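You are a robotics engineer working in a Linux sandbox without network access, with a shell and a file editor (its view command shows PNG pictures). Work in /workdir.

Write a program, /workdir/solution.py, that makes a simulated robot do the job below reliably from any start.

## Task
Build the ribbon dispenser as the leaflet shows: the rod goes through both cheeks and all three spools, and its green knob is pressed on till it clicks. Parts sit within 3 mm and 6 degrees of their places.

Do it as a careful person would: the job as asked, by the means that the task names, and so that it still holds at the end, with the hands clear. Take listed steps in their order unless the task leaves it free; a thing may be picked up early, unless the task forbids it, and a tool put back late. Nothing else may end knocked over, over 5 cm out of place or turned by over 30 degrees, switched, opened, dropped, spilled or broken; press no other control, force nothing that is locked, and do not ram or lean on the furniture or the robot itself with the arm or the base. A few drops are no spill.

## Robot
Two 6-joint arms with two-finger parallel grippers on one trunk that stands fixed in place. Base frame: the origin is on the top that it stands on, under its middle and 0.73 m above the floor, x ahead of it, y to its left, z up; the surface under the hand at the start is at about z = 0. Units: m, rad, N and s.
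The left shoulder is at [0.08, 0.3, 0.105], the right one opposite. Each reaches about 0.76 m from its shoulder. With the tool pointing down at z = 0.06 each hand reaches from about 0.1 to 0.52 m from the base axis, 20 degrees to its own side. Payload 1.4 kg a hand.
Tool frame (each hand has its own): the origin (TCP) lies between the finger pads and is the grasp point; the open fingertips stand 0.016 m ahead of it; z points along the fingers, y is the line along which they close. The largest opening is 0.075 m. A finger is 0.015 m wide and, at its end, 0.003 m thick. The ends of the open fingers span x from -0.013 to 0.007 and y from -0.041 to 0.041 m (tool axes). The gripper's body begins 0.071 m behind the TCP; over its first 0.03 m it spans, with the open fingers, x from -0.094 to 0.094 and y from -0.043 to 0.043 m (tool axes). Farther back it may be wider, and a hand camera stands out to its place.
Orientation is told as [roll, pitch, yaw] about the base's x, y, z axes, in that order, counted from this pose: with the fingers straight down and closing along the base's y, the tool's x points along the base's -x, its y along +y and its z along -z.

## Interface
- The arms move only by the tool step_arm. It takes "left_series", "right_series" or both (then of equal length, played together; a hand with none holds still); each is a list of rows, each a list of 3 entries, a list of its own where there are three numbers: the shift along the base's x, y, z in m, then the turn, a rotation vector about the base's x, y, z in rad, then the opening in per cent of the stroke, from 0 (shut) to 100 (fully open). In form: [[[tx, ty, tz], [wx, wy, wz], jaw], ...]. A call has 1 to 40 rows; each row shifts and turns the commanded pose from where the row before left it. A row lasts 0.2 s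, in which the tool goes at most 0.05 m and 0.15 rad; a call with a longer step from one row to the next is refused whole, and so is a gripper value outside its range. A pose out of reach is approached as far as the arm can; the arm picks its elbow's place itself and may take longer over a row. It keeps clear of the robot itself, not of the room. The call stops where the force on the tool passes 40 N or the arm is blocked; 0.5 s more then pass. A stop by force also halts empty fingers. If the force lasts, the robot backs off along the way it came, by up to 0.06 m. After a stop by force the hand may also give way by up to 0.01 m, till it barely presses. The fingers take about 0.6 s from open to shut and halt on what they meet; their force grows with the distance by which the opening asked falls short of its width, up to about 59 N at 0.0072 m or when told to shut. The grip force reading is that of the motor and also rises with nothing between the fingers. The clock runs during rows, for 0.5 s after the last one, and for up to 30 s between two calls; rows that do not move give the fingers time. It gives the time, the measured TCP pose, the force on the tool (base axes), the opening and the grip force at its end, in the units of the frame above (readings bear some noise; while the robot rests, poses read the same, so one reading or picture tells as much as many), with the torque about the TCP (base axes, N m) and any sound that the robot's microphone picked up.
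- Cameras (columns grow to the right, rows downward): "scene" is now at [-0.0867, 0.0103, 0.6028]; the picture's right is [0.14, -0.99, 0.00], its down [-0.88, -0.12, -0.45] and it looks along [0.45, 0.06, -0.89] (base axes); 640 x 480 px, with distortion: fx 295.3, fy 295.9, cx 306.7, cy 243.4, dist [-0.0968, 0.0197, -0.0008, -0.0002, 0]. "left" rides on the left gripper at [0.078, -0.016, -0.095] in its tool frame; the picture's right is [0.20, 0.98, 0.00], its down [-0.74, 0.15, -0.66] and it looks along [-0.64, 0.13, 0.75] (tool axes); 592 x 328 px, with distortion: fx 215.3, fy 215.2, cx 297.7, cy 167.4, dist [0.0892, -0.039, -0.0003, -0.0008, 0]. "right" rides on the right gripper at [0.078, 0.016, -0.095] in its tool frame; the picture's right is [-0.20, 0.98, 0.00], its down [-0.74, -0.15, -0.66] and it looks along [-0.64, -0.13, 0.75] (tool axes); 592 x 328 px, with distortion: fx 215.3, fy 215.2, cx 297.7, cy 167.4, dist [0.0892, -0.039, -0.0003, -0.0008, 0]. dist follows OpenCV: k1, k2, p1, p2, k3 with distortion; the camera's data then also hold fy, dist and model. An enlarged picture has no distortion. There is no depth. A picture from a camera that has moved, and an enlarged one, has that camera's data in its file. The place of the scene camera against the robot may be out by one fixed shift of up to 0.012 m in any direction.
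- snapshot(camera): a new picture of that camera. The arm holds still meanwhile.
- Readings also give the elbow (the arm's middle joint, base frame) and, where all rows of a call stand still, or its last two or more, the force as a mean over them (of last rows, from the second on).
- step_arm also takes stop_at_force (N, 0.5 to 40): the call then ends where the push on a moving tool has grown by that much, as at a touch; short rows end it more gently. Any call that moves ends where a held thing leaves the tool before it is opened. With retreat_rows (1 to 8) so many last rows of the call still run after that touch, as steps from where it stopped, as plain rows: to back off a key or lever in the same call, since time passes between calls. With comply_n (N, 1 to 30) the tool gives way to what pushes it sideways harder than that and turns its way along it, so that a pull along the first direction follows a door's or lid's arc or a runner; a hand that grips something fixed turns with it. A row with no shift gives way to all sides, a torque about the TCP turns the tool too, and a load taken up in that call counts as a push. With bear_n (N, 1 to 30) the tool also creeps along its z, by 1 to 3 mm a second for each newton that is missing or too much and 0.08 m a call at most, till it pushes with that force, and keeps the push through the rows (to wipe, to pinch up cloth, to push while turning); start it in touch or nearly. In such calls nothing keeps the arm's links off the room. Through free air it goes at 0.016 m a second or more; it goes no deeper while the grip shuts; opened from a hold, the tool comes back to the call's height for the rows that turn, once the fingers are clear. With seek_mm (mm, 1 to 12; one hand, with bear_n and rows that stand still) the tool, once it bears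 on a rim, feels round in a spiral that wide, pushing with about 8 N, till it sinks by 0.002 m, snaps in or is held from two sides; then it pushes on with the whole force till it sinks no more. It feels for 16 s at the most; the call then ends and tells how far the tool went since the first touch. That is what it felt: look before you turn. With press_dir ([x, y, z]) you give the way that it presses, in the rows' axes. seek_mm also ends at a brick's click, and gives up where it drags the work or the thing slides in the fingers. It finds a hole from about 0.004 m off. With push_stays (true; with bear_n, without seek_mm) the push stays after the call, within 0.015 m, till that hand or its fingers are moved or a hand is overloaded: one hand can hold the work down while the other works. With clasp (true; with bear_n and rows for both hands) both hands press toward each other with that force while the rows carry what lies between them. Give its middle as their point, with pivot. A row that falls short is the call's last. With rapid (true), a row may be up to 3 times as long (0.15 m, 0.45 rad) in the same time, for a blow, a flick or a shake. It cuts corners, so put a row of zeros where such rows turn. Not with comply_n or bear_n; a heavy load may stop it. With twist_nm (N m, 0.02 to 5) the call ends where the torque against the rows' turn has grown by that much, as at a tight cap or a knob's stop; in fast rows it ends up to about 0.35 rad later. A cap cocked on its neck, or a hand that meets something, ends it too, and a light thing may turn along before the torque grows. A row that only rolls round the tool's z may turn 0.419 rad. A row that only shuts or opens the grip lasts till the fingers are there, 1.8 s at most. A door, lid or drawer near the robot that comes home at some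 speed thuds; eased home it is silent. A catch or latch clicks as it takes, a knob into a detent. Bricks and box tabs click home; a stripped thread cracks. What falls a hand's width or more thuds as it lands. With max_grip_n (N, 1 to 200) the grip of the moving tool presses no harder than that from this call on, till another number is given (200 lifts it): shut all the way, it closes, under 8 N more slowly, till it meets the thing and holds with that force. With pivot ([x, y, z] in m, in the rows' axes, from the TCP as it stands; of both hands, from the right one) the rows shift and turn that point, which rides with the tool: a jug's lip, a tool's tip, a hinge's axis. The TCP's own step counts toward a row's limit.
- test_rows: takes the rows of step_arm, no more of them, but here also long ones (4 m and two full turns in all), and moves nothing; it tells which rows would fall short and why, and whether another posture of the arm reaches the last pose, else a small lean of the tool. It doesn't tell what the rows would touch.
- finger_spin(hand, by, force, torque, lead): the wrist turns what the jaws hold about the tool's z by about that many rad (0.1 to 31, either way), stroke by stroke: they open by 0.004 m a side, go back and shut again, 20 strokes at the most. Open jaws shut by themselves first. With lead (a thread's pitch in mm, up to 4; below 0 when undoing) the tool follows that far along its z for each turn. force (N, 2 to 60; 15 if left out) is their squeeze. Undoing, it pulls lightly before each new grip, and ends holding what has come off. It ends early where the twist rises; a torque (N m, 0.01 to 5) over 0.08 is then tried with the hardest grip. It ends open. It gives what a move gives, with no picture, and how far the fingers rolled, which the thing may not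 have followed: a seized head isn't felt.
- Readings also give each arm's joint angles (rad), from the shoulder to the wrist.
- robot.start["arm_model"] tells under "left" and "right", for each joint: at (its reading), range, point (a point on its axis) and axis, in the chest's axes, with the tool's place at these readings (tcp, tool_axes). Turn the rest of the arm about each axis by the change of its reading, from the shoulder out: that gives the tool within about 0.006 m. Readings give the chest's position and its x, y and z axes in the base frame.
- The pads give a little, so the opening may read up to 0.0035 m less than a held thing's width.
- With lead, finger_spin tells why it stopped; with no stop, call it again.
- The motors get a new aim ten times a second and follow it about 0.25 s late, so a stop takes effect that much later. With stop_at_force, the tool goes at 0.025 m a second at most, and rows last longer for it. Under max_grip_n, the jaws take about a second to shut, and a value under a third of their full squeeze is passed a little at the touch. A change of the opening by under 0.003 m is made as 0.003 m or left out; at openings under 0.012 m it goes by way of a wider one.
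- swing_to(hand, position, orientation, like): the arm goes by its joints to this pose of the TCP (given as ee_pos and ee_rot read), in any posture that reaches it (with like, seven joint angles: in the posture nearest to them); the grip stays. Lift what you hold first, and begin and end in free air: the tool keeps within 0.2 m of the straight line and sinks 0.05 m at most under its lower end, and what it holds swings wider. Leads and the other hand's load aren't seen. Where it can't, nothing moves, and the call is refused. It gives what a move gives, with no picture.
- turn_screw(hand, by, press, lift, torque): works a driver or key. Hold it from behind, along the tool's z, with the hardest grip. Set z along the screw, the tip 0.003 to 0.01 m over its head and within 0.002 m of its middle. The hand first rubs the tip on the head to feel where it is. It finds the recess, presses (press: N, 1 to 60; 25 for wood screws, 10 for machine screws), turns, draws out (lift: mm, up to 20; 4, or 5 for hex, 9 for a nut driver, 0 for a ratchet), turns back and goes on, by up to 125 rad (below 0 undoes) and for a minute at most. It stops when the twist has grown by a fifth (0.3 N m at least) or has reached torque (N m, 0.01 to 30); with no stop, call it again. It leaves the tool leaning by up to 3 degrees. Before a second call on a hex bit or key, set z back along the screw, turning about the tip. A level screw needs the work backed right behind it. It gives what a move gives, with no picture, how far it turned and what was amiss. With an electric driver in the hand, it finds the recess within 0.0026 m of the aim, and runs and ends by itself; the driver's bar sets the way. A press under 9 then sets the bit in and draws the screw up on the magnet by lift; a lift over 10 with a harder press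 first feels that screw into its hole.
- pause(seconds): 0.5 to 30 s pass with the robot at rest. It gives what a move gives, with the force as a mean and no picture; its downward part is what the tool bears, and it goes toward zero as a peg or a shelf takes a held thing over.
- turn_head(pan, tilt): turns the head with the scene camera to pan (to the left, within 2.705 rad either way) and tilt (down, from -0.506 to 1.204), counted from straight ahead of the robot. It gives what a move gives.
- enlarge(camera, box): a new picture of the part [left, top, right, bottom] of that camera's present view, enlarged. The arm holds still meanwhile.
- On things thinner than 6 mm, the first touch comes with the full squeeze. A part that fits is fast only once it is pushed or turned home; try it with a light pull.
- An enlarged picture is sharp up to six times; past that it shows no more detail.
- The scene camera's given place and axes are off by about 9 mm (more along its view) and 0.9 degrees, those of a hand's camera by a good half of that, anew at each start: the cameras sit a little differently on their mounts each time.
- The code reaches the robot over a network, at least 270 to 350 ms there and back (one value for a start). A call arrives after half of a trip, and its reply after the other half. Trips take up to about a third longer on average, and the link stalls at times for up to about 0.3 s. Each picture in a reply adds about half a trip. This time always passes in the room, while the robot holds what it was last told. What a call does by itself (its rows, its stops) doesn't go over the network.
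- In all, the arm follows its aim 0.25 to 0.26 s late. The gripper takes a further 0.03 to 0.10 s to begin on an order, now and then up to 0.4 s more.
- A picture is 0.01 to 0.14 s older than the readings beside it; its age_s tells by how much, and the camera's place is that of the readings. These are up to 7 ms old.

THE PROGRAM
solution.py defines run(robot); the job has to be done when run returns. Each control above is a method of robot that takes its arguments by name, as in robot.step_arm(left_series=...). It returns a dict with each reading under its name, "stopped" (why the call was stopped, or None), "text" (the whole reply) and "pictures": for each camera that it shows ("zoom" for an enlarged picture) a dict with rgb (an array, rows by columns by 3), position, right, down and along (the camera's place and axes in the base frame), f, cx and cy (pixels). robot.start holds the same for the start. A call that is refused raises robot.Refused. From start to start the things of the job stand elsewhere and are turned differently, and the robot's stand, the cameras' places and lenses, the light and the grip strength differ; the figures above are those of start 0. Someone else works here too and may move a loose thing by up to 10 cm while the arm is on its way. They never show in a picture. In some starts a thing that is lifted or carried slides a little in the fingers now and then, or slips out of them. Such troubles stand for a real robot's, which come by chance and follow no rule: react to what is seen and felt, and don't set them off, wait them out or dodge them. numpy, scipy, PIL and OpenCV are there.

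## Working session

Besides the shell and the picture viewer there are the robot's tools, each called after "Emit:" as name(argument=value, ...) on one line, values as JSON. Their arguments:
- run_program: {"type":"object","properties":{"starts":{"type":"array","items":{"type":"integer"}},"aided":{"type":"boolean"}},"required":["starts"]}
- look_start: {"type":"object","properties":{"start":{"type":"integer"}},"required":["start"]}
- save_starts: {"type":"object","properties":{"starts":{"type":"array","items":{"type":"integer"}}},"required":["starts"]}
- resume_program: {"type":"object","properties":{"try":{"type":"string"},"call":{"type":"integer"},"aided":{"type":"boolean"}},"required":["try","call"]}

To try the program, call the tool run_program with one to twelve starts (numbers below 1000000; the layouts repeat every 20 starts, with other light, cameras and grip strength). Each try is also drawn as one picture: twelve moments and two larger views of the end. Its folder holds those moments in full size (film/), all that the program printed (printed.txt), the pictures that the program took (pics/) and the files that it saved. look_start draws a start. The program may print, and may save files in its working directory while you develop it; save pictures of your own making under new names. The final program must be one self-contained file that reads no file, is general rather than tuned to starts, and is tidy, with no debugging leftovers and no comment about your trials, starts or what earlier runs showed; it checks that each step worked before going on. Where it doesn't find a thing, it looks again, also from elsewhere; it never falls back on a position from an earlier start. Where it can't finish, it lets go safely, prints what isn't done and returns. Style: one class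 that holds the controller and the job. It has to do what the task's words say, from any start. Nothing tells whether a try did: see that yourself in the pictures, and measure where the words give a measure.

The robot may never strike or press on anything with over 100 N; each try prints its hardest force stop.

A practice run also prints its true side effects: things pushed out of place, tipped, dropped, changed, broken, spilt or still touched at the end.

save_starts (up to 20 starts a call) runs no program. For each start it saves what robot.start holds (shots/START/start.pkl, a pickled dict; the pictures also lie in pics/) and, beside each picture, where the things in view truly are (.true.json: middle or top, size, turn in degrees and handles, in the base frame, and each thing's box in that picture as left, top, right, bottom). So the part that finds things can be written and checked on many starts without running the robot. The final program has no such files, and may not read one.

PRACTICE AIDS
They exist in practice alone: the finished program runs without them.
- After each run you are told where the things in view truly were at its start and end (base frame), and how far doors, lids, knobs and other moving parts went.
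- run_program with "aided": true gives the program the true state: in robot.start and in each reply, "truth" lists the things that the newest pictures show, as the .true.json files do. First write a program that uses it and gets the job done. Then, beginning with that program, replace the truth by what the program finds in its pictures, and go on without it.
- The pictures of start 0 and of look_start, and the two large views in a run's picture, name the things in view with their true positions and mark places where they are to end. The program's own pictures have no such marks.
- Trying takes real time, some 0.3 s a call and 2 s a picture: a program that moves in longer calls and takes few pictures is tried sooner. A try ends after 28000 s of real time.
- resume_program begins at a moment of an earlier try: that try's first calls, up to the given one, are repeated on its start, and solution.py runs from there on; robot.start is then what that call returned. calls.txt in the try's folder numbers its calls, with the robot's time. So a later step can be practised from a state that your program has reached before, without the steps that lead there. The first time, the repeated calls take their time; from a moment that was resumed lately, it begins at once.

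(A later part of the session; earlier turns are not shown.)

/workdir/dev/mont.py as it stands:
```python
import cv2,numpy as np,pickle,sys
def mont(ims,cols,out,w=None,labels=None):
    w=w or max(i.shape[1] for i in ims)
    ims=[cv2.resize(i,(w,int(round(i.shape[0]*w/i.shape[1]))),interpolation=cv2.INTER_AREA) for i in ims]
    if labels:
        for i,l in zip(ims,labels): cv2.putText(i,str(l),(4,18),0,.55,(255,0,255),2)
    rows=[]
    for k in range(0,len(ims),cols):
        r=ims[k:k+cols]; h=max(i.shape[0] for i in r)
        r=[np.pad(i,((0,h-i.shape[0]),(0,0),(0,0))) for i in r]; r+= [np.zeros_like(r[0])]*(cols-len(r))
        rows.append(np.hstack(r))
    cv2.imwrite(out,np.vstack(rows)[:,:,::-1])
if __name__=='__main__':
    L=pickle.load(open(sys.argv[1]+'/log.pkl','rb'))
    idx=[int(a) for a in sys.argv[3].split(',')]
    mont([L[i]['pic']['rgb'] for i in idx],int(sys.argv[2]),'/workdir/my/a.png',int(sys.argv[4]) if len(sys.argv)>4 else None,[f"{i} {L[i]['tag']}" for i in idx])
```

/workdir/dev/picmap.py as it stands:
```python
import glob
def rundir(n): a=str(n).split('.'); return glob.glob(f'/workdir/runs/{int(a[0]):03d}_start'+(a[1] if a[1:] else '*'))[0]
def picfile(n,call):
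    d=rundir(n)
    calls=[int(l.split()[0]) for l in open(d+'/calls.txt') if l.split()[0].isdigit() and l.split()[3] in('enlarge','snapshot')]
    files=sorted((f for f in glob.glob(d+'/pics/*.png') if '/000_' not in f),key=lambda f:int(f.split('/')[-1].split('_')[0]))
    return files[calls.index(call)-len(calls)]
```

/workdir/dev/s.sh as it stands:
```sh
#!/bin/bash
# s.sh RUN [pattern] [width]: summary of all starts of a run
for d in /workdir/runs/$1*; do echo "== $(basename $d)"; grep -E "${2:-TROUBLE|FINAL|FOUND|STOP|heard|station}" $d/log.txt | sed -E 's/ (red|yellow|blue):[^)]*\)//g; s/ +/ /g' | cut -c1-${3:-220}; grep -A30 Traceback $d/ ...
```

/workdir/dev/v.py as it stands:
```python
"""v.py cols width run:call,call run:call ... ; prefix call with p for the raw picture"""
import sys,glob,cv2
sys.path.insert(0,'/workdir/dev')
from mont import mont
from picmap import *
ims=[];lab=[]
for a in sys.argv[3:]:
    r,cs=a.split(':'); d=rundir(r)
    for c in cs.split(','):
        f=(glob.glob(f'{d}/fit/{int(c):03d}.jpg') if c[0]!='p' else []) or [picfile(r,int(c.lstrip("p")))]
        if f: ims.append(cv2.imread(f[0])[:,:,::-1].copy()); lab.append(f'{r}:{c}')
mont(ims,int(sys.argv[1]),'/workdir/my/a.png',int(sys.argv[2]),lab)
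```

Emit:
run_program(starts=[80,82,71,72,94,95,76,77,78,79,84,88], aided=true)

```text
start 80: the program ran to its end; ended at 678 s after 425 calls; force stops 0; side effects: none; picture: runs/034_start80/film.png
truly, at the start (base frame, m): dispenser base middle [0.227, -0.079, 0.018], turned 2.0 degrees; red ribbon spool middle [0.356, 0.065, 0.036], turned 90.0 degrees; yellow ribbon spool middle [0.357, 0.181, 0.036], turned 90.0 degrees; blue ribbon spool middle [0.357, 0.125, 0.036], turned 90.0 degrees; dispenser cheek middle [0.073, 0.086, 0.037], turned 31.0 degrees; dispenser cheek middle [0.117, 0.113, 0.037], turned 31.0 degrees; dispenser rod middle [0.279, -0.241, 0.023], turned -53.0 degrees; end knob middle [0.198, -0.208, 0.022], turned 130.0 degrees; letter l type block middle [0.27, 0.269, 0.012], turned -75.0 degrees; letter a type block middle [0.247, 0.338, 0.012], turned -71.0 degrees; dispenser leaflet middle [0.531, -0.163, 0.133], turned -88.0 degrees; rod rest middle [0.257, -0.253, 0.012], turned -56.0 degrees; letter u type block middle [0.292, 0.44, 0.012], turned -157.0 degrees; spool rest middle [0.357, 0.121, 0.009], turned -90.0 degrees; lock wedge middle [0.18, 0.265, 0.011], turned -77.0 degrees; letter t type block middle [0.167, 0.334, 0.012], turned -96.0 degrees
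truly, at the end (base frame, m): dispenser base middle [0.219, 0.023, 0.018], turned -91.0 degrees; red ribbon spool middle [0.219, 0.057, 0.048], turned 179.0 degrees; yellow ribbon spool middle [0.219, 0.017, 0.048], turned -1.0 degrees; blue ribbon spool middle [0.219, -0.017, 0.048], turned -1.0 degrees; dispenser cheek middle [0.218, -0.042, 0.04], turned -91.0 degrees; dispenser cheek middle [0.219, 0.089, 0.04], turned 90.0 degrees; dispenser rod middle [0.219, 0.018, 0.048], turned 180.0 degrees; end knob middle [0.219, 0.106, 0.048], turned 1.0 degrees; letter a type block middle [0.247, 0.338, 0.012], turned -71.0 degrees; letter t type block middle [0.167, 0.334, 0.012], turned -96.0 degrees; letter u type block middle [0.292, 0.44, 0.012], turned -157.0 degrees; lock wedge middle [0.18, 0.265, 0.011], turned -77.0 degrees; letter l type block middle [0.27, 0.269, 0.012], turned -75.0 degrees; letter h type block middle [0.293, 0.53, 0.012], turned -93.0 degrees; rod rest middle [0.257, -0.253, 0.012], turned -56.0 degrees; type leaflet middle [0.506, 0.559, 0.133], turned -87.0 degrees
The dispenser is built.

start 82: the program ran to its end; ended at 604 s after 371 calls; force stops 0; side effects: none; picture: runs/034_start82/film.png
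truly, at the start (base frame, m): dispenser base middle [0.239, 0.089, 0.018], turned 20.0 degrees; red ribbon spool middle [0.387, 0.17, 0.036], turned 92.0 degrees; yellow ribbon spool middle [0.383, 0.286, 0.036], turned 92.0 degrees; blue ribbon spool middle [0.385, 0.23, 0.036], turned 92.0 degrees; dispenser cheek middle [0.242, 0.229, 0.037], turned 22.0 degrees; dispenser cheek middle [0.29, 0.249, 0.037], turned 22.0 degrees; dispenser rod middle [0.338, -0.146, 0.023], turned -94.0 degrees; end knob middle [0.299, -0.067, 0.022], turned 89.0 degrees; spool rest middle [0.385, 0.226, 0.009], turned -88.0 degrees; letter l type block middle [0.331, 0.414, 0.012], turned -77.0 degrees; slotted rack middle [0.266, 0.239, 0.008], turned -68.0 degrees; rod rest middle [0.314, -0.14, 0.012], turned -98.0 degrees; letter a type block middle [0.309, 0.483, 0.012], turned -73.0 degrees; dispenser leaflet middle [0.556, 0.045, 0.133], turned -86.0 degrees; letter u type block middle [0.357, 0.584, 0.012], turned -159.0 degrees; letter h type block middle [0.36, 0.674, 0.012], turned -95.0 degrees
truly, at the end (base frame, m): dispenser base middle [0.214, 0.021, 0.018], turned -90.0 degrees; red ribbon spool middle [0.214, 0.055, 0.048], turned -178.0 degrees; yellow ribbon spool middle [0.214, 0.015, 0.048], turned -180.0 degrees; blue ribbon spool middle [0.214, -0.02, 0.048], turned -180.0 degrees; dispenser cheek middle [0.215, -0.045, 0.04], turned 90.0 degrees; dispenser cheek middle [0.214, 0.087, 0.04], turned 90.0 degrees; dispenser rod middle [0.214, 0.015, 0.048], turned -180.0 degrees; end knob middle [0.214, 0.103, 0.048], turned 180.0 degrees; lock wedge middle [0.241, 0.412, 0.011], turned -79.0 degrees; letter t type block middle [0.229, 0.481, 0.012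], turned -98.0 degrees; letter l type block middle [0.331, 0.414, 0.012], turned -77.0 degrees; letter a type block middle [0.309, 0.483, 0.012], turned -73.0 degrees; slotted rack middle [0.266, 0.239, 0.008], turned -68.0 degrees; letter u type block middle [0.357, 0.584, 0.012], turned -159.0 degrees; spool rest middle [0.385, 0.226, 0.009], turned -88.0 degrees; rod rest middle [0.313, -0.14, 0.012], turned -98.0 degrees
The dispenser is built.

start 71: the program ran to its end; ended at 627 s after 374 calls; force stops 0; side effects: none; picture: runs/034_start71/film.png
truly, at the start (base frame, m): dispenser base middle [0.108, 0.113, 0.018], turned 4.0 degrees; red ribbon spool middle [0.386, 0.244, 0.036], turned 87.0 degrees; yellow ribbon spool middle [0.391, 0.36, 0.036], turned 87.0 degrees; blue ribbon spool middle [0.388, 0.304, 0.036], turned 87.0 degrees; dispenser cheek middle [0.24, 0.297, 0.037], turned -26.0 degrees; dispenser cheek middle [0.287, 0.275, 0.037], turned -26.0 degrees; dispenser rod middle [0.429, -0.054, 0.023], turned -69.0 degrees; end knob middle [0.36, 0.001, 0.022], turned 114.0 degrees; spool rest middle [0.388, 0.3, 0.009], turned -93.0 degrees; slotted rack middle [0.263, 0.286, 0.008], turned -116.0 degrees; letter l type block middle [0.338, 0.435, 0.012], turned -74.0 degrees; letter a type block middle [0.313, 0.503, 0.012], turned -70.0 degrees; dispenser leaflet middle [0.584, 0.121, 0.133], turned -88.0 degrees; rod rest middle [0.404, -0.058, 0.012], turned -72.0 degrees; letter t type block middle [0.233, 0.497, 0.012], turned -95.0 degrees; letter u type block middle [0.356, 0.607, 0.012], turned -156.0 degrees
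truly, at the end (base frame, m): dispenser base middle [0.219, 0.018, 0.018], turned -90.0 degrees; red ribbon spool middle [0.219, 0.052, 0.048], turned -101.0 degrees; yellow ribbon spool middle [0.219, 0.012, 0.048], turned -84.0 degrees; blue ribbon spool middle [0.219, -0.022, 0.048], turned -7.0 degrees; dispenser cheek middle [0.219, 0.084, 0.04], turned -90.0 degrees; dispenser cheek middle [0.219, -0.048, 0.04], turned -90.0 degrees; dispenser rod middle [0.219, 0.012, 0.048], turned 0.0 degrees; end knob middle [0.219, 0.1, 0.048], turned 180.0 degrees; lock wedge middle [0.249, 0.428, 0.011], turned -76.0 degrees; letter t type block middle [0.233, 0.497, 0.012], turned -95.0 degrees; letter l type block middle [0.338, 0.435, 0.012], turned -74.0 degrees; slotted rack middle [0.264, 0.286, 0.008], turned -116.0 degrees; letter a type block middle [0.313, 0.503, 0.012], turned -70.0 degrees; spool rest middle [0.388, 0.3, 0.009], turned -93.0 degrees; letter u type block middle [0.356, 0.607, 0.012], turned -156.0 degrees; letter h type block middle [0.354, 0.697, 0.012], turned -92.0 degrees
The dispenser is built.

start 72: the program ran to its end; ended at 640 s after 375 calls; force stops 0; side effects: none; picture: runs/034_start72/film.png
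truly, at the start (base frame, m): dispenser base middle [0.254, 0.055, 0.018], turned 64.0 degrees; red ribbon spool middle [0.395, 0.176, 0.036], turned 86.0 degrees; yellow ribbon spool middle [0.404, 0.291, 0.036], turned 86.0 degrees; blue ribbon spool middle [0.4, 0.236, 0.036], turned 86.0 degrees; dispenser cheek middle [0.261, 0.217, 0.037], turned 26.0 degrees; dispenser cheek middle [0.308, 0.239, 0.037], turned 26.0 degrees; dispenser rod middle [0.318, -0.201, 0.023], turned -97.0 degrees; end knob middle [0.284, -0.12, 0.022], turned 86.0 degrees; spool rest middle [0.399, 0.232, 0.009], turned -94.0 degrees; letter l type block middle [0.386, 0.414, 0.012], turned -84.0 degrees; slotted rack middle [0.285, 0.228, 0.008], turned -64.0 degrees; lock wedge middle [0.296, 0.424, 0.011], turned -86.0 degrees; rod rest middle [0.294, -0.193, 0.012], turned -101.0 degrees; letter a type block middle [0.373, 0.486, 0.012], turned -80.0 degrees; letter t type block middle [0.293, 0.495, 0.012], turned -105.0 degrees; dispenser leaflet middle [0.588, 0.099, 0.133], turned -99.0 degrees
truly, at the end (base frame, m): dispenser base middle [0.222, 0.019, 0.018], turned -89.0 degrees; red ribbon spool middle [0.222, 0.053, 0.048], turned -179.0 degrees; yellow ribbon spool middle [0.222, 0.012, 0.048], turned -14.0 degrees; blue ribbon spool middle [0.223, -0.022, 0.048], turned 1.0 degrees; dispenser cheek middle [0.223, -0.048, 0.04], turned 90.0 degrees; dispenser cheek middle [0.221, 0.084, 0.04], turned 90.0 degrees; dispenser rod middle [0.222, 0.012, 0.048], turned 1.0 degrees; end knob middle [0.221, 0.1, 0.048], turned 1.0 degrees; lock wedge middle [0.296, 0.424, 0.011], turned -86.0 degrees; letter t type block middle [0.293, 0.495, 0.012], turned -105.0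 degrees; letter l type block middle [0.386, 0.414, 0.012], turned -84.0 degrees; letter a type block middle [0.373, 0.486, 0.012], turned -80.0 degrees; slotted rack middle [0.284, 0.228, 0.008], turned -64.0 degrees; rod rest middle [0.294, -0.194, 0.012], turned -101.0 degrees; spool rest middle [0.399, 0.232, 0.009], turned -94.0 degrees; letter u type block middle [0.433, 0.58, 0.012], turned -166.0 degrees
The dispenser is built.

start 94: the program ran to its end; ended at 907 s after 531 calls; force stops 0; side effects: none; picture: runs/034_start94/film.png
truly, at the start (base frame, m): dispenser base middle [0.133, -0.03, 0.018], turned 105.0 degrees; red ribbon spool middle [0.331, 0.109, 0.036], turned 82.0 degrees; yellow ribbon spool middle [0.346, 0.224, 0.036], turned 82.0 degrees; blue ribbon spool middle [0.339, 0.169, 0.036], turned 82.0 degrees; dispenser cheek middle [0.133, 0.202, 0.037], turned -29.0 degrees; dispenser cheek middle [0.179, 0.177, 0.037], turned -29.0 degrees; dispenser rod middle [0.284, -0.299, 0.023], turned -73.0 degrees; end knob middle [0.219, -0.239, 0.022], turned 110.0 degrees; letter l type block middle [0.295, 0.326, 0.012], turned -75.0 degrees; spool rest middle [0.338, 0.165, 0.009], turned -98.0 degrees; rod rest middle [0.259, -0.302, 0.012], turned -76.0 degrees; letter a type block middle [0.271, 0.395, 0.012], turned -71.0 degrees; lock wedge middle [0.205, 0.321, 0.011], turned -77.0 degrees; letter u type block middle [0.316, 0.497, 0.012], turned -157.0 degrees; dispenser leaflet middle [0.546, -0.081, 0.133], turned -91.0 degrees; slotted rack middle [0.156, 0.189, 0.008], turned -119.0 degrees
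truly, at the end (base frame, m): dispenser base middle [0.224, 0.021, 0.018], turned -90.0 degrees; red ribbon spool middle [0.224, 0.055, 0.048], turned 0.0 degrees; yellow ribbon spool middle [0.224, 0.015, 0.048], turned 0.0 degrees; blue ribbon spool middle [0.224, -0.02, 0.048], turned 0.0 degrees; dispenser cheek middle [0.224, 0.087, 0.04], turned 90.0 degrees; dispenser cheek middle [0.224, -0.045, 0.04], turned 90.0 degrees; dispenser rod middle [0.224, 0.014, 0.048], turned 180.0 degrees; end knob middle [0.224, 0.102, 0.048], turned 180.0 degrees; letter t type block middle [0.191, 0.39, 0.012], turned -96.0 degrees; letter a type block middle [0.271, 0.395, 0.012], turned -71.0 degrees; lock wedge middle [0.205, 0.321, 0.011], turned -77.0 degrees; letter l type block middle [0.295, 0.326, 0.012], turned -75.0 degrees; rod rest middle [0.26, -0.302, 0.012], turned -77.0 degrees; letter u type block middle [0.316, 0.497, 0.012], turned -157.0 degrees; letter h type block middle [0.316, 0.587, 0.012], turned -93.0 degrees; slotted rack middle [0.173, 0.17, 0.008], turned -119.0 degrees
Setback: the base has left the hand.
Setback: the yellow has left the hand.
Setback: the yellow has left the hand.
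The dispenser is built.

start 95: the program ran to its end; ended at 711 s after 410 calls; force stops 0; side effects: none; picture: runs/034_start95/film.png
truly, at the start (base frame, m): dispenser base middle [0.216, -0.05, 0.018], turned -116.0 degrees; red ribbon spool middle [0.398, 0.049, 0.036], turned 85.0 degrees; yellow ribbon spool middle [0.409, 0.164, 0.036], turned 85.0 degrees; blue ribbon spool middle [0.404, 0.109, 0.036], turned 85.0 degrees; dispenser cheek middle [0.136, 0.191, 0.037], turned -25.0 degrees; dispenser cheek middle [0.183, 0.169, 0.037], turned -25.0 degrees; dispenser rod middle [0.394, -0.136, 0.023], turned -96.0 degrees; end knob middle [0.359, -0.056, 0.022], turned 87.0 degrees; letter l type block middle [0.324, 0.352, 0.012], turned -82.0 degrees; letter a type block middle [0.309, 0.423, 0.012], turned -78.0 degrees; lock wedge middle [0.234, 0.358, 0.011], turned -84.0 degrees; rod rest middle [0.37, -0.129, 0.012], turned -100.0 degrees; spool rest middle [0.403, 0.105, 0.009], turned -95.0 degrees; letter u type block middle [0.365, 0.519, 0.012], turned -164.0 degrees; dispenser leaflet middle [0.55, -0.064, 0.133], turned -94.0 degrees; slotted rack middle [0.16, 0.18, 0.008], turned -115.0 degrees
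truly, at the end (base frame, m): dispenser base middle [0.222, -0.003, 0.018], turned -90.0 degrees; red ribbon spool middle [0.222, 0.031, 0.048], turned -180.0 degrees; yellow ribbon spool middle [0.222, -0.009, 0.048], turned -180.0 degrees; blue ribbon spool middle [0.222, -0.043, 0.048], turned -180.0 degrees; dispenser cheek middle [0.222, 0.063, 0.04], turned 90.0 degrees; dispenser cheek middle [0.222, -0.069, 0.04], turned 90.0 degrees; dispenser rod middle [0.222, -0.009, 0.048], turned 0.0 degrees; end knob middle [0.222, 0.079, 0.048], turned 0.0 degrees; letter t type block middle [0.229, 0.428, 0.012], turned -103.0 degrees; lock wedge middle [0.234, 0.358, 0.011], turned -84.0 degrees; letter a type block middle [0.309, 0.423, 0.012], turned -78.0 degrees; letter l type block middle [0.324, 0.352, 0.012], turned -82.0 degrees; letter u type block middle [0.365, 0.519, 0.012], turned -164.0 degrees; letter h type block middle [0.376, 0.609, 0.012], turned -100.0 degrees; slotted rack middle [0.175, 0.157, 0.008], turned -114.0 degrees; rod rest middle [0.371, -0.129, 0.012], turned -100.0 degrees
The dispenser is built.

start 76: the program ran to its end; ended at 685 s after 415 calls; force stops 0; side effects: none; picture: runs/034_start76/film.png
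truly, at the start (base frame, m): dispenser base middle [0.251, 0.034, 0.018], turned 92.0 degrees; red ribbon spool middle [0.425, 0.065, 0.036], turned 103.0 degrees; yellow ribbon spool middle [0.398, 0.178, 0.036], turned 103.0 degrees; blue ribbon spool middle [0.411, 0.124, 0.036], turned 103.0 degrees; dispenser cheek middle [0.238, 0.193, 0.037], turned 18.0 degrees; dispenser cheek middle [0.287, 0.209, 0.037], turned 18.0 degrees; dispenser rod middle [0.446, -0.113, 0.023], turned -80.0 degrees; end knob middle [0.389, -0.046, 0.022], turned 103.0 degrees; letter l type block middle [0.359, 0.367, 0.012], turned -75.0 degrees; lock wedge middle [0.269, 0.363, 0.011], turned -77.0 degrees; letter a type block middle [0.335, 0.436, 0.012], turned -71.0 degrees; slotted rack middle [0.263, 0.201, 0.008], turned -72.0 degrees; spool rest middle [0.412, 0.12, 0.009], turned -77.0 degrees; letter t type block middle [0.255, 0.432, 0.012], turned -96.0 degrees; rod rest middle [0.421, -0.113, 0.012], turned -83.0 degrees; letter u type block middle [0.381, 0.538, 0.012], turned -157.0 degrees
truly, at the end (base frame, m): dispenser base middle [0.223, 0.02, 0.018], turned -90.0 degrees; red ribbon spool middle [0.223, 0.054, 0.048], turned 180.0 degrees; yellow ribbon spool middle [0.223, 0.014, 0.048], turned -165.0 degrees; blue ribbon spool middle [0.223, -0.02, 0.048], turned -139.0 degrees; dispenser cheek middle [0.223, -0.046, 0.04], turned 90.0 degrees; dispenser cheek middle [0.224, 0.086, 0.04], turned 90.0 degrees; dispenser rod middle [0.223, 0.015, 0.048], turned 180.0 degrees; end knob middle [0.224, 0.103, 0.048], turned 0.0 degrees; letter t type block middle [0.255, 0.432, 0.012], turned -96.0 degrees; lock wedge middle [0.269, 0.363, 0.011],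 turned -77.0 degrees; letter a type block middle [0.335, 0.436, 0.012], turned -71.0 degrees; letter l type block middle [0.359, 0.367, 0.012], turned -75.0 degrees; letter u type block middle [0.381, 0.538, 0.012], turned -157.0 degrees; slotted rack middle [0.262, 0.201, 0.008], turned -72.0 degrees; letter h type block middle [0.381, 0.628, 0.012], turned -93.0 degrees; spool rest middle [0.412, 0.119, 0.009], turned -77.0 degrees
Setback: the base has left the hand.
The dispenser is built.

start 77: the program ran to its end; ended at 677 s after 433 calls; force stops 0; side effects: none; picture: runs/034_start77/film.png
truly, at the start (base frame, m): dispenser base middle [0.194, -0.047, 0.018], turned 149.0 degrees; red ribbon spool middle [0.41, 0.089, 0.036], turned 84.0 degrees; yellow ribbon spool middle [0.423, 0.204, 0.036], turned 84.0 degrees; blue ribbon spool middle [0.417, 0.149, 0.036], turned 84.0 degrees; dispenser cheek middle [0.172, 0.18, 0.037], turned 23.0 degrees; dispenser cheek middle [0.22, 0.2, 0.037], turned 23.0 degrees; dispenser rod middle [0.324, -0.315, 0.023], turned -77.0 degrees; end knob middle [0.264, -0.251, 0.022], turned 106.0 degrees; letter l type block middle [0.386, 0.299, 0.012], turned -82.0 degrees; letter a type block middle [0.371, 0.371, 0.012], turned -78.0 degrees; lock wedge middle [0.297, 0.305, 0.011], turned -84.0 degrees; rod rest middle [0.299, -0.316, 0.012], turned -81.0 degrees; letter t type block middle [0.291, 0.376, 0.012], turned -103.0 degrees; spool rest middle [0.416, 0.145, 0.009], turned -96.0 degrees; letter u type block middle [0.427, 0.467, 0.012], turned -164.0 degrees; dispenser leaflet middle [0.585, -0.135, 0.133], turned -98.0 degrees
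truly, at the end (base frame, m): dispenser base middle [0.223, 0.021, 0.018], turned -91.0 degrees; red ribbon spool middle [0.224, 0.055, 0.048], turned 179.0 degrees; yellow ribbon spool middle [0.223, 0.016, 0.048], turned 179.0 degrees; blue ribbon spool middle [0.223, -0.019, 0.048], turned -1.0 degrees; dispenser cheek middle [0.222, -0.044, 0.04], turned 89.0 degrees; dispenser cheek middle [0.225, 0.087, 0.04], turned 89.0 degrees; dispenser rod middle [0.224, 0.017, 0.048], turned 179.0 degrees; end knob middle [0.225, 0.105, 0.048], turned 179.0 degrees; letter t type block middle [0.291, 0.376, 0.012], turned -103.0 degrees; lock wedge middle [0.297, 0.305, 0.011], turned -84.0 degrees; rod rest middle [0.301, -0.317, 0.012], turned -81.0 degrees; letter a type block middle [0.371, 0.371, 0.012], turned -78.0 degrees; letter l type block middle [0.386, 0.299, 0.012], turned -82.0 degrees; slotted rack middle [0.195, 0.19, 0.008], turned -68.0 degrees; letter u type block middle [0.427, 0.467, 0.012], turned -164.0 degrees; letter h type block middle [0.438, 0.557, 0.012], turned -100.0 degrees
The dispenser is built.

start 78: the program ran to its end; ended at 804 s after 461 calls; force stops 0; side effects: none; picture: runs/034_start78/film.png
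truly, at the start (base frame, m): dispenser base middle [0.266, 0.023, 0.018], turned -3.0 degrees; red ribbon spool middle [0.349, 0.167, 0.036], turned 78.0 degrees; yellow ribbon spool middle [0.373, 0.281, 0.036], turned 78.0 degrees; blue ribbon spool middle [0.362, 0.226, 0.036], turned 78.0 degrees; dispenser cheek middle [0.179, 0.238, 0.037], turned -33.0 degrees; dispenser cheek middle [0.223, 0.21, 0.037], turned -33.0 degrees; dispenser rod middle [0.26, -0.179, 0.023], turned -68.0 degrees; end knob middle [0.191, -0.125, 0.022], turned 115.0 degrees; spool rest middle [0.361, 0.222, 0.009], turned -102.0 degrees; letter l type block middle [0.309, 0.39, 0.012], turned -84.0 degrees; rod rest middle [0.236, -0.184, 0.012], turned -72.0 degrees; letter a type block middle [0.296, 0.462, 0.012], turned -80.0 degrees; lock wedge middle [0.22, 0.399, 0.011], turned -86.0 degrees; slotted rack middle [0.201, 0.224, 0.008], turned -123.0 degrees; dispenser leaflet middle [0.491, -0.1, 0.133], turned -95.0 degrees; letter u type block middle [0.356, 0.556, 0.012], turned -166.0 degrees
truly, at the end (base frame, m): dispenser base middle [0.222, 0.027, 0.018], turned -90.0 degrees; red ribbon spool middle [0.221, 0.062, 0.048], turned -180.0 degrees; yellow ribbon spool middle [0.222, 0.022, 0.048], turned -44.0 degrees; blue ribbon spool middle [0.222, -0.012, 0.048], turned -180.0 degrees; dispenser cheek middle [0.221, 0.093, 0.04], turned -90.0 degrees; dispenser cheek middle [0.222, -0.039, 0.04], turned -90.0 degrees; dispenser rod middle [0.222, 0.022, 0.048], turned -180.0 degrees; end knob middle [0.221, 0.11, 0.048], turned 1.0 degrees; lock wedge middle [0.22, 0.399, 0.011], turned -86.0 degrees; letter t type block middle [0.217, 0.47, 0.012], turned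 -105.0 degrees; letter l type block middle [0.309, 0.39, 0.012], turned -84.0 degrees; letter a type block middle [0.296, 0.462, 0.012], turned -80.0 degrees; slotted rack middle [0.223, 0.212, 0.008], turned -125.0 degrees; letter u type block middle [0.356, 0.556, 0.012], turned -166.0 degrees; rod rest middle [0.237, -0.184, 0.012], turned -72.0 degrees; spool rest middle [0.361, 0.222, 0.009], turned -102.0 degrees
Setback: the red has left the hand.
The dispenser is built.

start 79: the program ran to its end; ended at 676 s after 413 calls; force stops 0; side effects: none; picture: runs/034_start79/film.png
truly, at the start (base frame, m): dispenser base middle [0.235, -0.037, 0.018], turned 85.0 degrees; red ribbon spool middle [0.387, 0.098, 0.036], turned 76.0 degrees; yellow ribbon spool middle [0.415, 0.21, 0.036], turned 76.0 degrees; blue ribbon spool middle [0.401, 0.156, 0.036], turned 76.0 degrees; dispenser cheek middle [0.245, 0.217, 0.037], turned 9.0 degrees; dispenser cheek middle [0.296, 0.225, 0.037], turned 9.0 degrees; dispenser rod middle [0.412, -0.199, 0.023], turned -94.0 degrees; end knob middle [0.374, -0.12, 0.022], turned 89.0 degrees; letter l type block middle [0.368, 0.325, 0.012], turned -80.0 degrees; letter a type block middle [0.351, 0.395, 0.012], turned -76.0 degrees; rod rest middle [0.388, -0.193, 0.012], turned -98.0 degrees; lock wedge middle [0.278, 0.328, 0.011], turned -82.0 degrees; spool rest middle [0.4, 0.152, 0.009], turned -104.0 degrees; slotted rack middle [0.271, 0.221, 0.008], turned -81.0 degrees; letter t type block middle [0.271, 0.399, 0.012], turned -101.0 degrees; letter u type block middle [0.405, 0.493, 0.012], turned -162.0 degrees
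truly, at the end (base frame, m): dispenser base middle [0.224, 0.025, 0.018], turned -89.0 degrees; red ribbon spool middle [0.223, 0.059, 0.048], turned -179.0 degrees; yellow ribbon spool middle [0.224, 0.019, 0.048], turned -179.0 degrees; blue ribbon spool middle [0.224, -0.016, 0.048], turned -92.0 degrees; dispenser cheek middle [0.225, -0.041, 0.04], turned 91.0 degrees; dispenser cheek middle [0.223, 0.091, 0.04], turned 91.0 degrees; dispenser rod middle [0.224, 0.019, 0.048], turned 1.0 degrees; end knob middle [0.222, 0.107, 0.048], turned -179.0 degrees; letter t type block middle [0.271, 0.399, 0.012], turned -101.0 degrees; lock wedge middle [0.278, 0.328, 0.011], turned -82.0 degrees; letter a type block middle [0.351, 0.395, 0.012], turned -76.0 degrees; letter l type block middle [0.368, 0.325, 0.012], turned -80.0 degrees; slotted rack middle [0.27, 0.221, 0.008], turned -81.0 degrees; letter u type block middle [0.405, 0.493, 0.012], turned -162.0 degrees; letter h type block middle [0.414, 0.583, 0.012], turned -98.0 degrees; rod rest middle [0.389, -0.193, 0.012], turned -98.0 degrees
Setback: the left hand did not get to its place.
While putting back: the base has left the hand.
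The dispenser is built.

start 84: the program ran to its end; ended at 831 s after 522 calls; force stops 0; side effects: none; picture: runs/034_start84/film.png
truly, at the start (base frame, m): dispenser base middle [0.257, -0.007, 0.018], turned 53.0 degrees; red ribbon spool middle [0.4, 0.036, 0.036], turned 96.0 degrees; yellow ribbon spool middle [0.388, 0.151, 0.036], turned 96.0 degrees; blue ribbon spool middle [0.394, 0.095, 0.036], turned 96.0 degrees; dispenser cheek middle [0.222, 0.176, 0.037], turned 6.0 degrees; dispenser cheek middle [0.273, 0.181, 0.037], turned 6.0 degrees; dispenser rod middle [0.344, -0.237, 0.023], turned -66.0 degrees; end knob middle [0.273, -0.185, 0.022], turned 117.0 degrees; letter l type block middle [0.338, 0.296, 0.012], turned -74.0 degrees; letter a type block middle [0.313, 0.364, 0.012], turned -70.0 degrees; rod rest middle [0.319, -0.242, 0.012], turned -70.0 degrees; lock wedge middle [0.248, 0.289, 0.011], turned -76.0 degrees; letter t type block middle [0.233, 0.358, 0.012], turned -95.0 degrees; letter u type block middle [0.355, 0.467, 0.012], turned -156.0 degrees; slotted rack middle [0.248, 0.179, 0.008], turned -84.0 degrees; spool rest middle [0.394, 0.091, 0.009], turned -84.0 degrees
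truly, at the end (base frame, m): dispenser base middle [0.222, 0.019, 0.018], turned -90.0 degrees; red ribbon spool middle [0.222, 0.053, 0.048], turned 180.0 degrees; yellow ribbon spool middle [0.222, 0.013, 0.048], turned -118.0 degrees; blue ribbon spool middle [0.222, -0.021, 0.048], turned -126.0 degrees; dispenser cheek middle [0.222, -0.047, 0.04], turned 90.0 degrees; dispenser cheek middle [0.222, 0.085, 0.04], turned 90.0 degrees; dispenser rod middle [0.222, 0.014, 0.048], turned 0.0 degrees; end knob middle [0.222, 0.102, 0.048], turned -180.0 degrees; letter t type block middle [0.233, 0.358, 0.012], turned -95.0 degrees; letter a type block middle [0.313, 0.364, 0.012], turned -70.0 degrees; lock wedge middle [0.248, 0.289, 0.011], turned -76.0 degrees; letter u type block middle [0.355, 0.467, 0.012], turned -156.0 degrees; letter l type block middle [0.338, 0.296, 0.012], turned -74.0 degrees; letter h type block middle [0.353, 0.557, 0.012], turned -92.0 degrees; rod rest middle [0.322, -0.242, 0.012], turned -70.0 degrees; slotted rack middle [0.248, 0.178, 0.008], turned -83.0 degrees
Setback: the cheek 2 is not where it was.
The dispenser is built.

start 88: the program ran to its end; ended at 633 s after 371 calls; force stops 0; side effects: none; picture: runs/034_start88/film.png
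truly, at the start (base frame, m): dispenser base middle [0.192, -0.125, 0.018], turned -30.0 degrees; red ribbon spool middle [0.342, 0.111, 0.036], turned 98.0 degrees; yellow ribbon spool middle [0.325, 0.226, 0.036], turned 98.0 degrees; blue ribbon spool middle [0.333, 0.17, 0.036], turned 98.0 degrees; dispenser cheek middle [0.121, 0.074, 0.037], turned 23.0 degrees; dispenser cheek middle [0.169, 0.094, 0.037], turned 23.0 degrees; dispenser rod middle [0.4, -0.203, 0.023], turned -74.0 degrees; end knob middle [0.337, -0.143, 0.022], turned 109.0 degrees; letter l type block middle [0.289, 0.281, 0.012], turned -73.0 degrees; rod rest middle [0.375, -0.206, 0.012], turned -78.0 degrees; letter a type block middle [0.262, 0.349, 0.012], turned -69.0 degrees; spool rest middle [0.334, 0.166, 0.009], turned -82.0 degrees; letter u type block middle [0.302, 0.453, 0.012], turned -155.0 degrees; lock wedge middle [0.199, 0.272, 0.011], turned -75.0 degrees; letter t type block middle [0.182, 0.341, 0.012], turned -94.0 degrees; letter h type block middle [0.299, 0.543, 0.012], turned -91.0 degrees
truly, at the end (base frame, m): dispenser base middle [0.249, 0.017, 0.018], turned -90.0 degrees; red ribbon spool middle [0.249, 0.052, 0.048], turned -119.0 degrees; yellow ribbon spool middle [0.249, 0.012, 0.048], turned -4.0 degrees; blue ribbon spool middle [0.249, -0.023, 0.048], turned 0.0 degrees; dispenser cheek middle [0.25, -0.048, 0.04], turned -90.0 degrees; dispenser cheek middle [0.249, 0.083, 0.04], turned 90.0 degrees; dispenser rod middle [0.249, 0.013, 0.048], turned 0.0 degrees; end knob middle [0.249, 0.101, 0.048], turned -180.0 degrees; letter t type block middle [0.182, 0.341, 0.012], turned -94.0 degrees; letter a type block middle [0.262, 0.349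, 0.012], turned -69.0 degrees; letter u type block middle [0.302, 0.453, 0.012], turned -155.0 degrees; lock wedge middle [0.199, 0.272, 0.011], turned -75.0 degrees; letter l type block middle [0.289, 0.281, 0.012], turned -73.0 degrees; letter h type block middle [0.299, 0.543, 0.012], turned -91.0 degrees; rod rest middle [0.376, -0.206, 0.012], turned -77.0 degrees; spool rest middle [0.334, 0.167, 0.009], turned -81.0 degrees
The dispenser is built.
```

```bash
cd /workdir && cp -r src bak/src_run034 && dev/s.sh 034 "TROUBLE|FOUND|STOP|station|BLIND|RACK|seats" 200; for d in runs/034*; do echo $d KNOB $(grep -c KNOB $d/log.txt) TIP $(grep -c TIP $d/log.txt) SEAT $(grep -c SEAT $d/log.txt) corner $(grep -c corner $d/log.txt); done
```

```text
== 034_start71
== 034_start72
== 034_start76
[26 35] step 26 l [245.5 29.1 68.6] F[ 0.6 -3.4 0.8] g0.0/5 STOP stopped in row 5 (left hand): the held thing left the tool; the commanded pose is now the measured one
[26 35] TROUBLE RuntimeError('the base has left the hand') 
== 034_start77
[231 362] station rod right None [ 330. -160. 12.4] [-0.26 -0.96 0.05] [4.09 4.14 4.16 4.23 4.28 4.31]
== 034_start78
[17 4] RACK [np.float64(-0.017019962165216507), np.float64(0.03480615553660438)] [ 0.03 -0.02 0. ] [np.float64(0.016959342952043183), np.float64(0.06880407791729218)] left
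[134 250] step 11 l [314. 133.1 137.3] F[ 0.4 0.9 -0.6] g4.6/0 STOP stopped in row 5 (left hand): the held thing left the tool; the commanded pose is now the measured one
[134 250] TROUBLE RuntimeError('the red has left the hand') 
[145 258] seats red [np.float64(0.77), np.float64(0.0)]
[145 258] FOUND red scene 0.77 spool rest [349.94 173.81 36.05] [0. 0. 1.] (-1.1 -0.2 0.0)
[238 446] BLIND fit s238 spool rest:39(0.2 0.1 0.0 y0.2)
[377 645] BLIND fit s377 spool rest:39(0.3 0.2 -0.0 y0.2)
[442 761] BLIND fit s442 spool rest:39(0.3 0.1 -0.1 y0.2)
== 034_start79
[46 69] step 20 l [222.9 21. 68. ] F[-0.9 0.1 0.1] g24.1/0 STOP stopped in row 6 (left hand): the held thing left the tool; the commanded pose is now the measured one
[46 69] TROUBLE RuntimeError('the left hand did not get to its place') 
[47 70] TROUBLE in put_back: the base has left the hand
== 034_start80
[220 352] station rod right None [ 330. -190. 12.4] [ 0.17 -0.98 0.05] [3.92 4.76 4.82 4.82 4.85 4.9 ]
== 034_start82
== 034_start84
[86 152] TROUBLE RuntimeError('the cheek 2 is not where it was') 
[261 442] station rod right None [330. -70. 12.4] [ 0.17 -0.98 0.05] [3.86 3.87 3.91 3.92 3.92 4.38]
[435 653] station knob left rack [271.6 180.47 26.2 ] [ 0.11 -0.99 0. ] [2.75 2.81 2.91 2.98 3.2 3.26]
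== 034_start88
== 034_start94
[17 4] RACK [np.float64(-0.02832032898205282), np.float64(0.02014525255258895)] [ 0.02 -0.03 0. ] [np.float64(0.005617178331459777), np.float64(0.054093326519325746)] left
[65 118] step 20 l [195.7 -15. 74.5] F[1. 0.1 0.8] g0.0/11 STOP stopped in row 5 (left hand): the held thing left the tool; the commanded pose is now the measured one
[65 118] TROUBLE RuntimeError('the base has left the hand') 
[204 398] step 19 l [338.9 218.5 135.2] F[ 2.2 -0.4 0.8] g0.0/0 STOP stopped in row 4 (left hand): the held thing left the tool; the commanded pose is now the measured one
[204 398] TROUBLE RuntimeError('the yellow has left the hand') 
[215 405] seats yellow [np.float64(0.73), np.float64(0.0)]
[215 405] FOUND yellow scene 0.73 spool rest [345.26 225.4 36.35] [ 0.03 -0. 1. ] (-1.7 -0.6 0.4 t88)
[228 434] step 19 l [339.4 202.5 140. ] F[ 2.1 -0.7 -0.2] g0.0/39 STOP stopped in row 5 (left hand): the held thing left the tool; the commanded pose is now the measured one
[228 434] TROUBLE RuntimeError('the yellow has left the hand') 
[239 441] seats yellow [np.float64(0.71), np.float64(0.0)]
[239 441] FOUND yellow scene 0.71 spool rest [344.25 221.34 35.98] [0. 0. 1.] (-1.8 0.3 -0.0)
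[326 564] station rod right None [ 330. -220. 12.4] [ 0.17 -0.98 0.05] [4.04 4.12 4.29 4.33 4.37 4.38]
[377 667] BLIND fit r377 base:90(-0.8 0.3 -0.5 y-0.2) c1:-(-0.6 0.3 0.1 y-0.2) c2:32(-0.9 0.3 0.2 y-0.2)
[383 674] BLIND fit r383 base:77(-0.8 0.3 -0.5 y-0.2) c1:-(-0.6 0.3 0.1 y-0.2) c2:28(-1.0 0.3 0.1 y-0.2)
== 034_start95
[17 4] RACK [np.float64(-0.01784265360693013), np.float64(0.028770587026595518)] [ 0.02 -0.03 0. ] [np.float64(0.01608002074800341), np.float64(0.06205421467144542)] left
runs/034_start71 KNOB 3 TIP 13 SEAT 5 corner 5
runs/034_start72 KNOB 3 TIP 13 SEAT 5 corner 2
runs/034_start76 KNOB 3 TIP 13 SEAT 5 corner 3
runs/034_start77 KNOB 3 TIP 13 SEAT 6 corner 3
runs/034_start78 KNOB 3 TIP 15 SEAT 5 corner 3
runs/034_start79 KNOB 3 TIP 13 SEAT 5 corner 3
runs/034_start80 KNOB 3 TIP 13 SEAT 5 corner 2
runs/034_start82 KNOB 3 TIP 13 SEAT 5 corner 2
runs/034_start84 KNOB 3 TIP 13 SEAT 6 corner 3
runs/034_start88 KNOB 3 TIP 13 SEAT 5 corner 2
runs/034_start94 KNOB 3 TIP 13 SEAT 5 corner 3
runs/034_start95 KNOB 6 TIP 13 SEAT 5 corner 2
```

View /workdir/runs/034_start94/film.png

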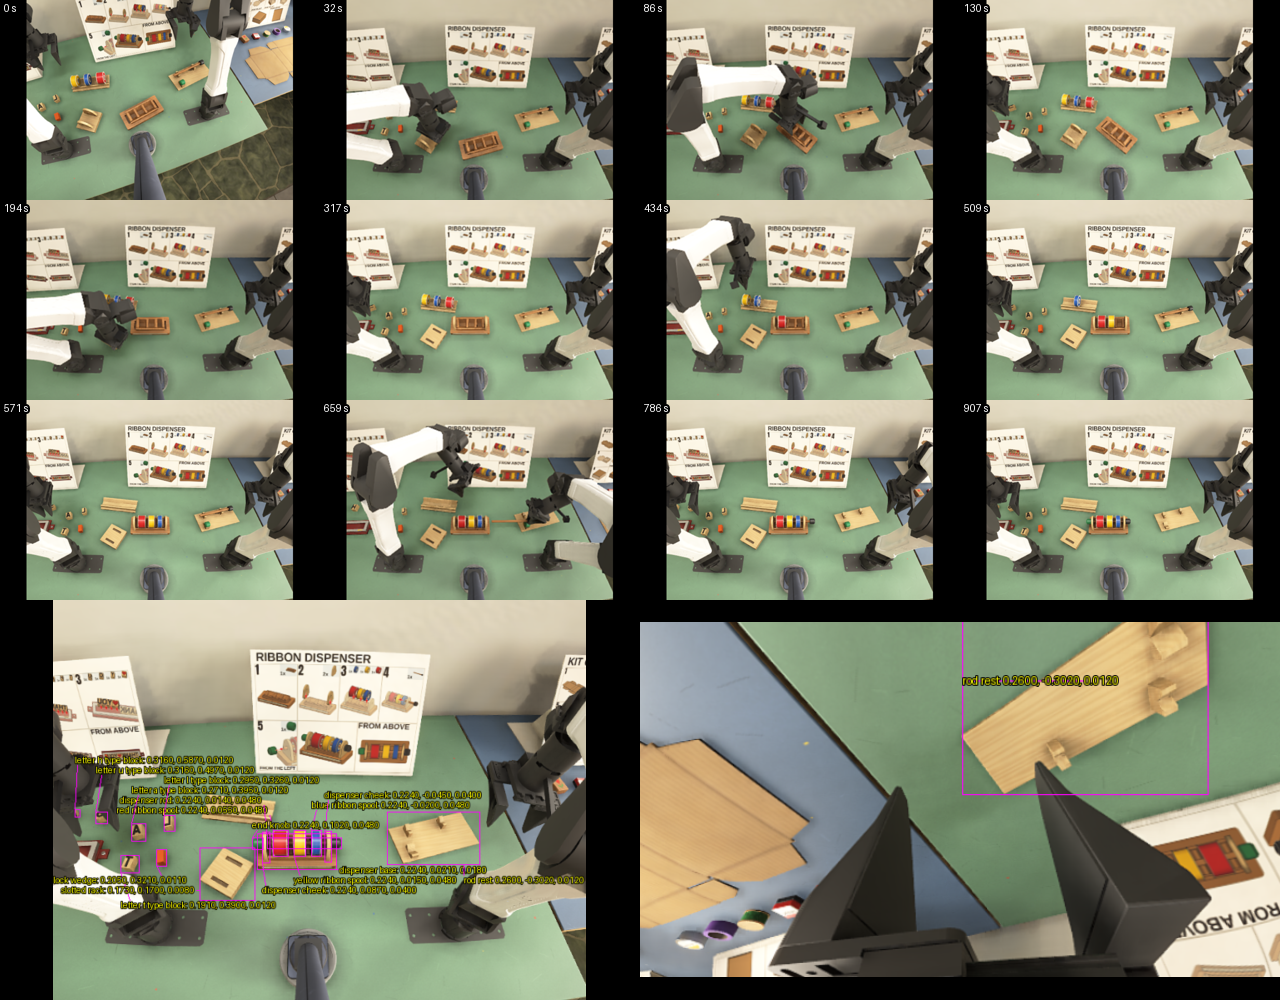

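```bash
cd /workdir && grep -A8 "^\[238 " runs/034_start78/log.txt | cut -c1-220 | head -14; echo; grep -B14 -A8 "TROUBLE" runs/034_start84/log.txt | cut -c1-260; echo; grep -A3 "BLIND" runs/034_start94/log.txt | cut -c1-330; python3 dev/v.py 3 520 34.78:238 34.84:85,86 34.94:377,383,376
```

```text
[238 446]    lock spool rest [190, 190, 189]
[238 446] BLIND   fit s238 spool rest:39(0.2 0.1 0.0 y0.2)
[240 446] try spool rest [0.38 0.4  0.38] (0.4 0.1 0.0 y0.2)
[241 446] try spool rest [0.21 0.23 0.32] (0.2 0.1 0.0 y0.2)
[242 446] try spool rest [0.2  0.24 0.39] (0.2 0.0 0.0 y0.2)
[243 460]   step 11  l [332.8 168.  147.6] F[-0.8  0.9 -1. ] g25.7/0 
[245 460] try spool rest [0.48 0.48 0.49] (0.5 -1.8 -0.1 y0.0)
[246 465]   step 11  l [208.3 411.2 131.7] F[ 1.1 -0.7  0.3] g25.7/0 
[247 465] CHECKPOINT rod
[249 465] carry rod right 2.5021012330851753 grip 0 0.046

[78 136]   step 6  l [222.3 180.7  60.4] F[-0.1  0.   0.2] g30.2/0 
[79 138]   step 1 {'max_grip_n': 40} l [222.5 180.8  60.4] F[ 0.4  0.8 -0.4] g7.7/40 
[80 140]   step 5  l [222.  181.4  78.2] F[0.3 0.  0. ] g7.7/40 
[81 144]   step 19  l [219.5 -47.3 108.1] F[ 1.2 -0.9  1.3] g7.3/38 
[82 150]   step 24  r [ 271.7 -262.9  112.7] F[-0.4 -1.1 -0.6] g75.0/0 
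[83 152]   step 6  l [220.1 -46.8 100.2] F[ 0.2 -0.3  1.2] g7.3/37 
[83 152]    sag (-1.2 -1.4 1.4 | -0.2 -0.0 -0.0) miss (-0.6 -1.8 1.4 | -0.4 -0.1 -0.0)
[86 152]    lock base [467, 466]
[86 152]    lock left hand [417, 407]
[86 152]    lock right hand [180, 174, 173, 172, 171, 152, 146]
[86 152]    lock cheek 2 [139, 130, 127, 124, 111, 44]
[86 152]   fit s84,l85,r86 base:94,86,67(-0.9 0.5 -0.5 y-0.3) c1:93,89,65(-1.5 0.3 -0.2 y0.1) c2:56,32,19(3.0 0.5 11.7 y-0.3 t6)
[86 152]    hand left (3.0 2.9 -2.4 | 0.0 0.6 -0.0) error (-1.5 0.4 -2.9 | 0.3 0.1 -0.2) [1.098, 0.424, 1.388, 1.243, 1.71, 1.089] 8.0
[86 152]    hand right (0.9 -1.3 -0.0 | 0.5 -0.3 -0.1) error (-0.1 0.0 1.4 | -0.7 -2.3 -0.1) [0.017, -0.157, 2.011, 1.395, 1.121, -1.74] 4.5
[86 152] TROUBLE RuntimeError('the cheek 2 is not where it was') 
[86 152] CHECKPOINT trouble
[87 163]   step 24  r [ 209.8 -407.4  129. ] F[-0.9  0.3 -0.4] g75.0/0 
[88 164]   step 1  l [219.7 -47.  100.2] F[-1.8  3.6 -2.1] g7.3/38 
[89 169]   step 19  l [220.3 186.7 111.4] F[ 1.5 -1.6  0.6] g7.3/38 
[90 171]   step 6  l [218.7 185.8 105.5] F[-0.1  0.7  0.4] g7.3/38 
[90 171]    sag (-1.0 0.5 0.7 | 0.0 0.0 0.1) miss (-1.7 0.8 1.1 | 0.1 0.0 0.1)
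[92 171]    lock rack [228, 228]
[92 171]    lock left hand [323, 323]

[377 667] BLIND   fit r377 base:90(-0.8 0.3 -0.5 y-0.2) c1:-(-0.6 0.3 0.1 y-0.2) c2:32(-0.9 0.3 0.2 y-0.2) red:2(-0.7 -0.7 0.6) yellow:17(-0.8 -0.7 0.5) blue:27(-1.0 0.3 0.5)
[377 667]    lock rod [337, 335]
[377 667]   fit s375,l376 base:88,77(-0.8 0.3 -0.5 y-0.1) c1:89,79(-0.6 0.3 0.1 y0.2) c2:92,93(-0.9 0.0 0.2 y-0.3) red:55,62(-0.9 -0.5 0.1) yellow:59,55(-0.9 -0.5 0.2) blue:58,71(-0.7 0.0 0.5) rod:81,61(-0.5 0.0 0.7)
[377 667]    hand left (-0.0 -0.1 0.0 | 0.0 0.0 -0.0) error (-2.7 -1.6 2.0 | -1.5 0.8 1.4) [0.597, 0.375, 1.405, 1.264, 0.997, -1.393] 2.8
--
[383 674] BLIND   fit r383 base:77(-0.8 0.3 -0.5 y-0.2) c1:-(-0.6 0.3 0.1 y-0.2) c2:28(-1.0 0.3 0.1 y-0.2) red:21(-0.7 -0.7 0.5) yellow:28(-0.9 -0.7 0.5) blue:32(-1.0 0.3 0.5)
[383 674]    lock rod [357, 357]
[383 674]   fit s381,l382 base:87,77(-0.8 0.3 -0.5 y-0.2) c1:93,77(-0.6 0.3 0.1 y0.2) c2:90,91(-1.0 0.0 0.2 y-0.3) red:48,62(-0.9 -0.5 0.1) yellow:59,56(-0.9 -0.5 0.2) blue:58,73(-0.8 0.1 0.5) rod:90,60(-1.0 -0.1 0.5 t91)
[383 674]    hand left (-0.0 -0.1 -0.0 | -0.0 -0.0 -0.0) error (-2.7 -1.7 1.9 | -1.5 0.8 1.4) [0.597, 0.375, 1.405, 1.264, 0.997, -1.393] 2.8
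```

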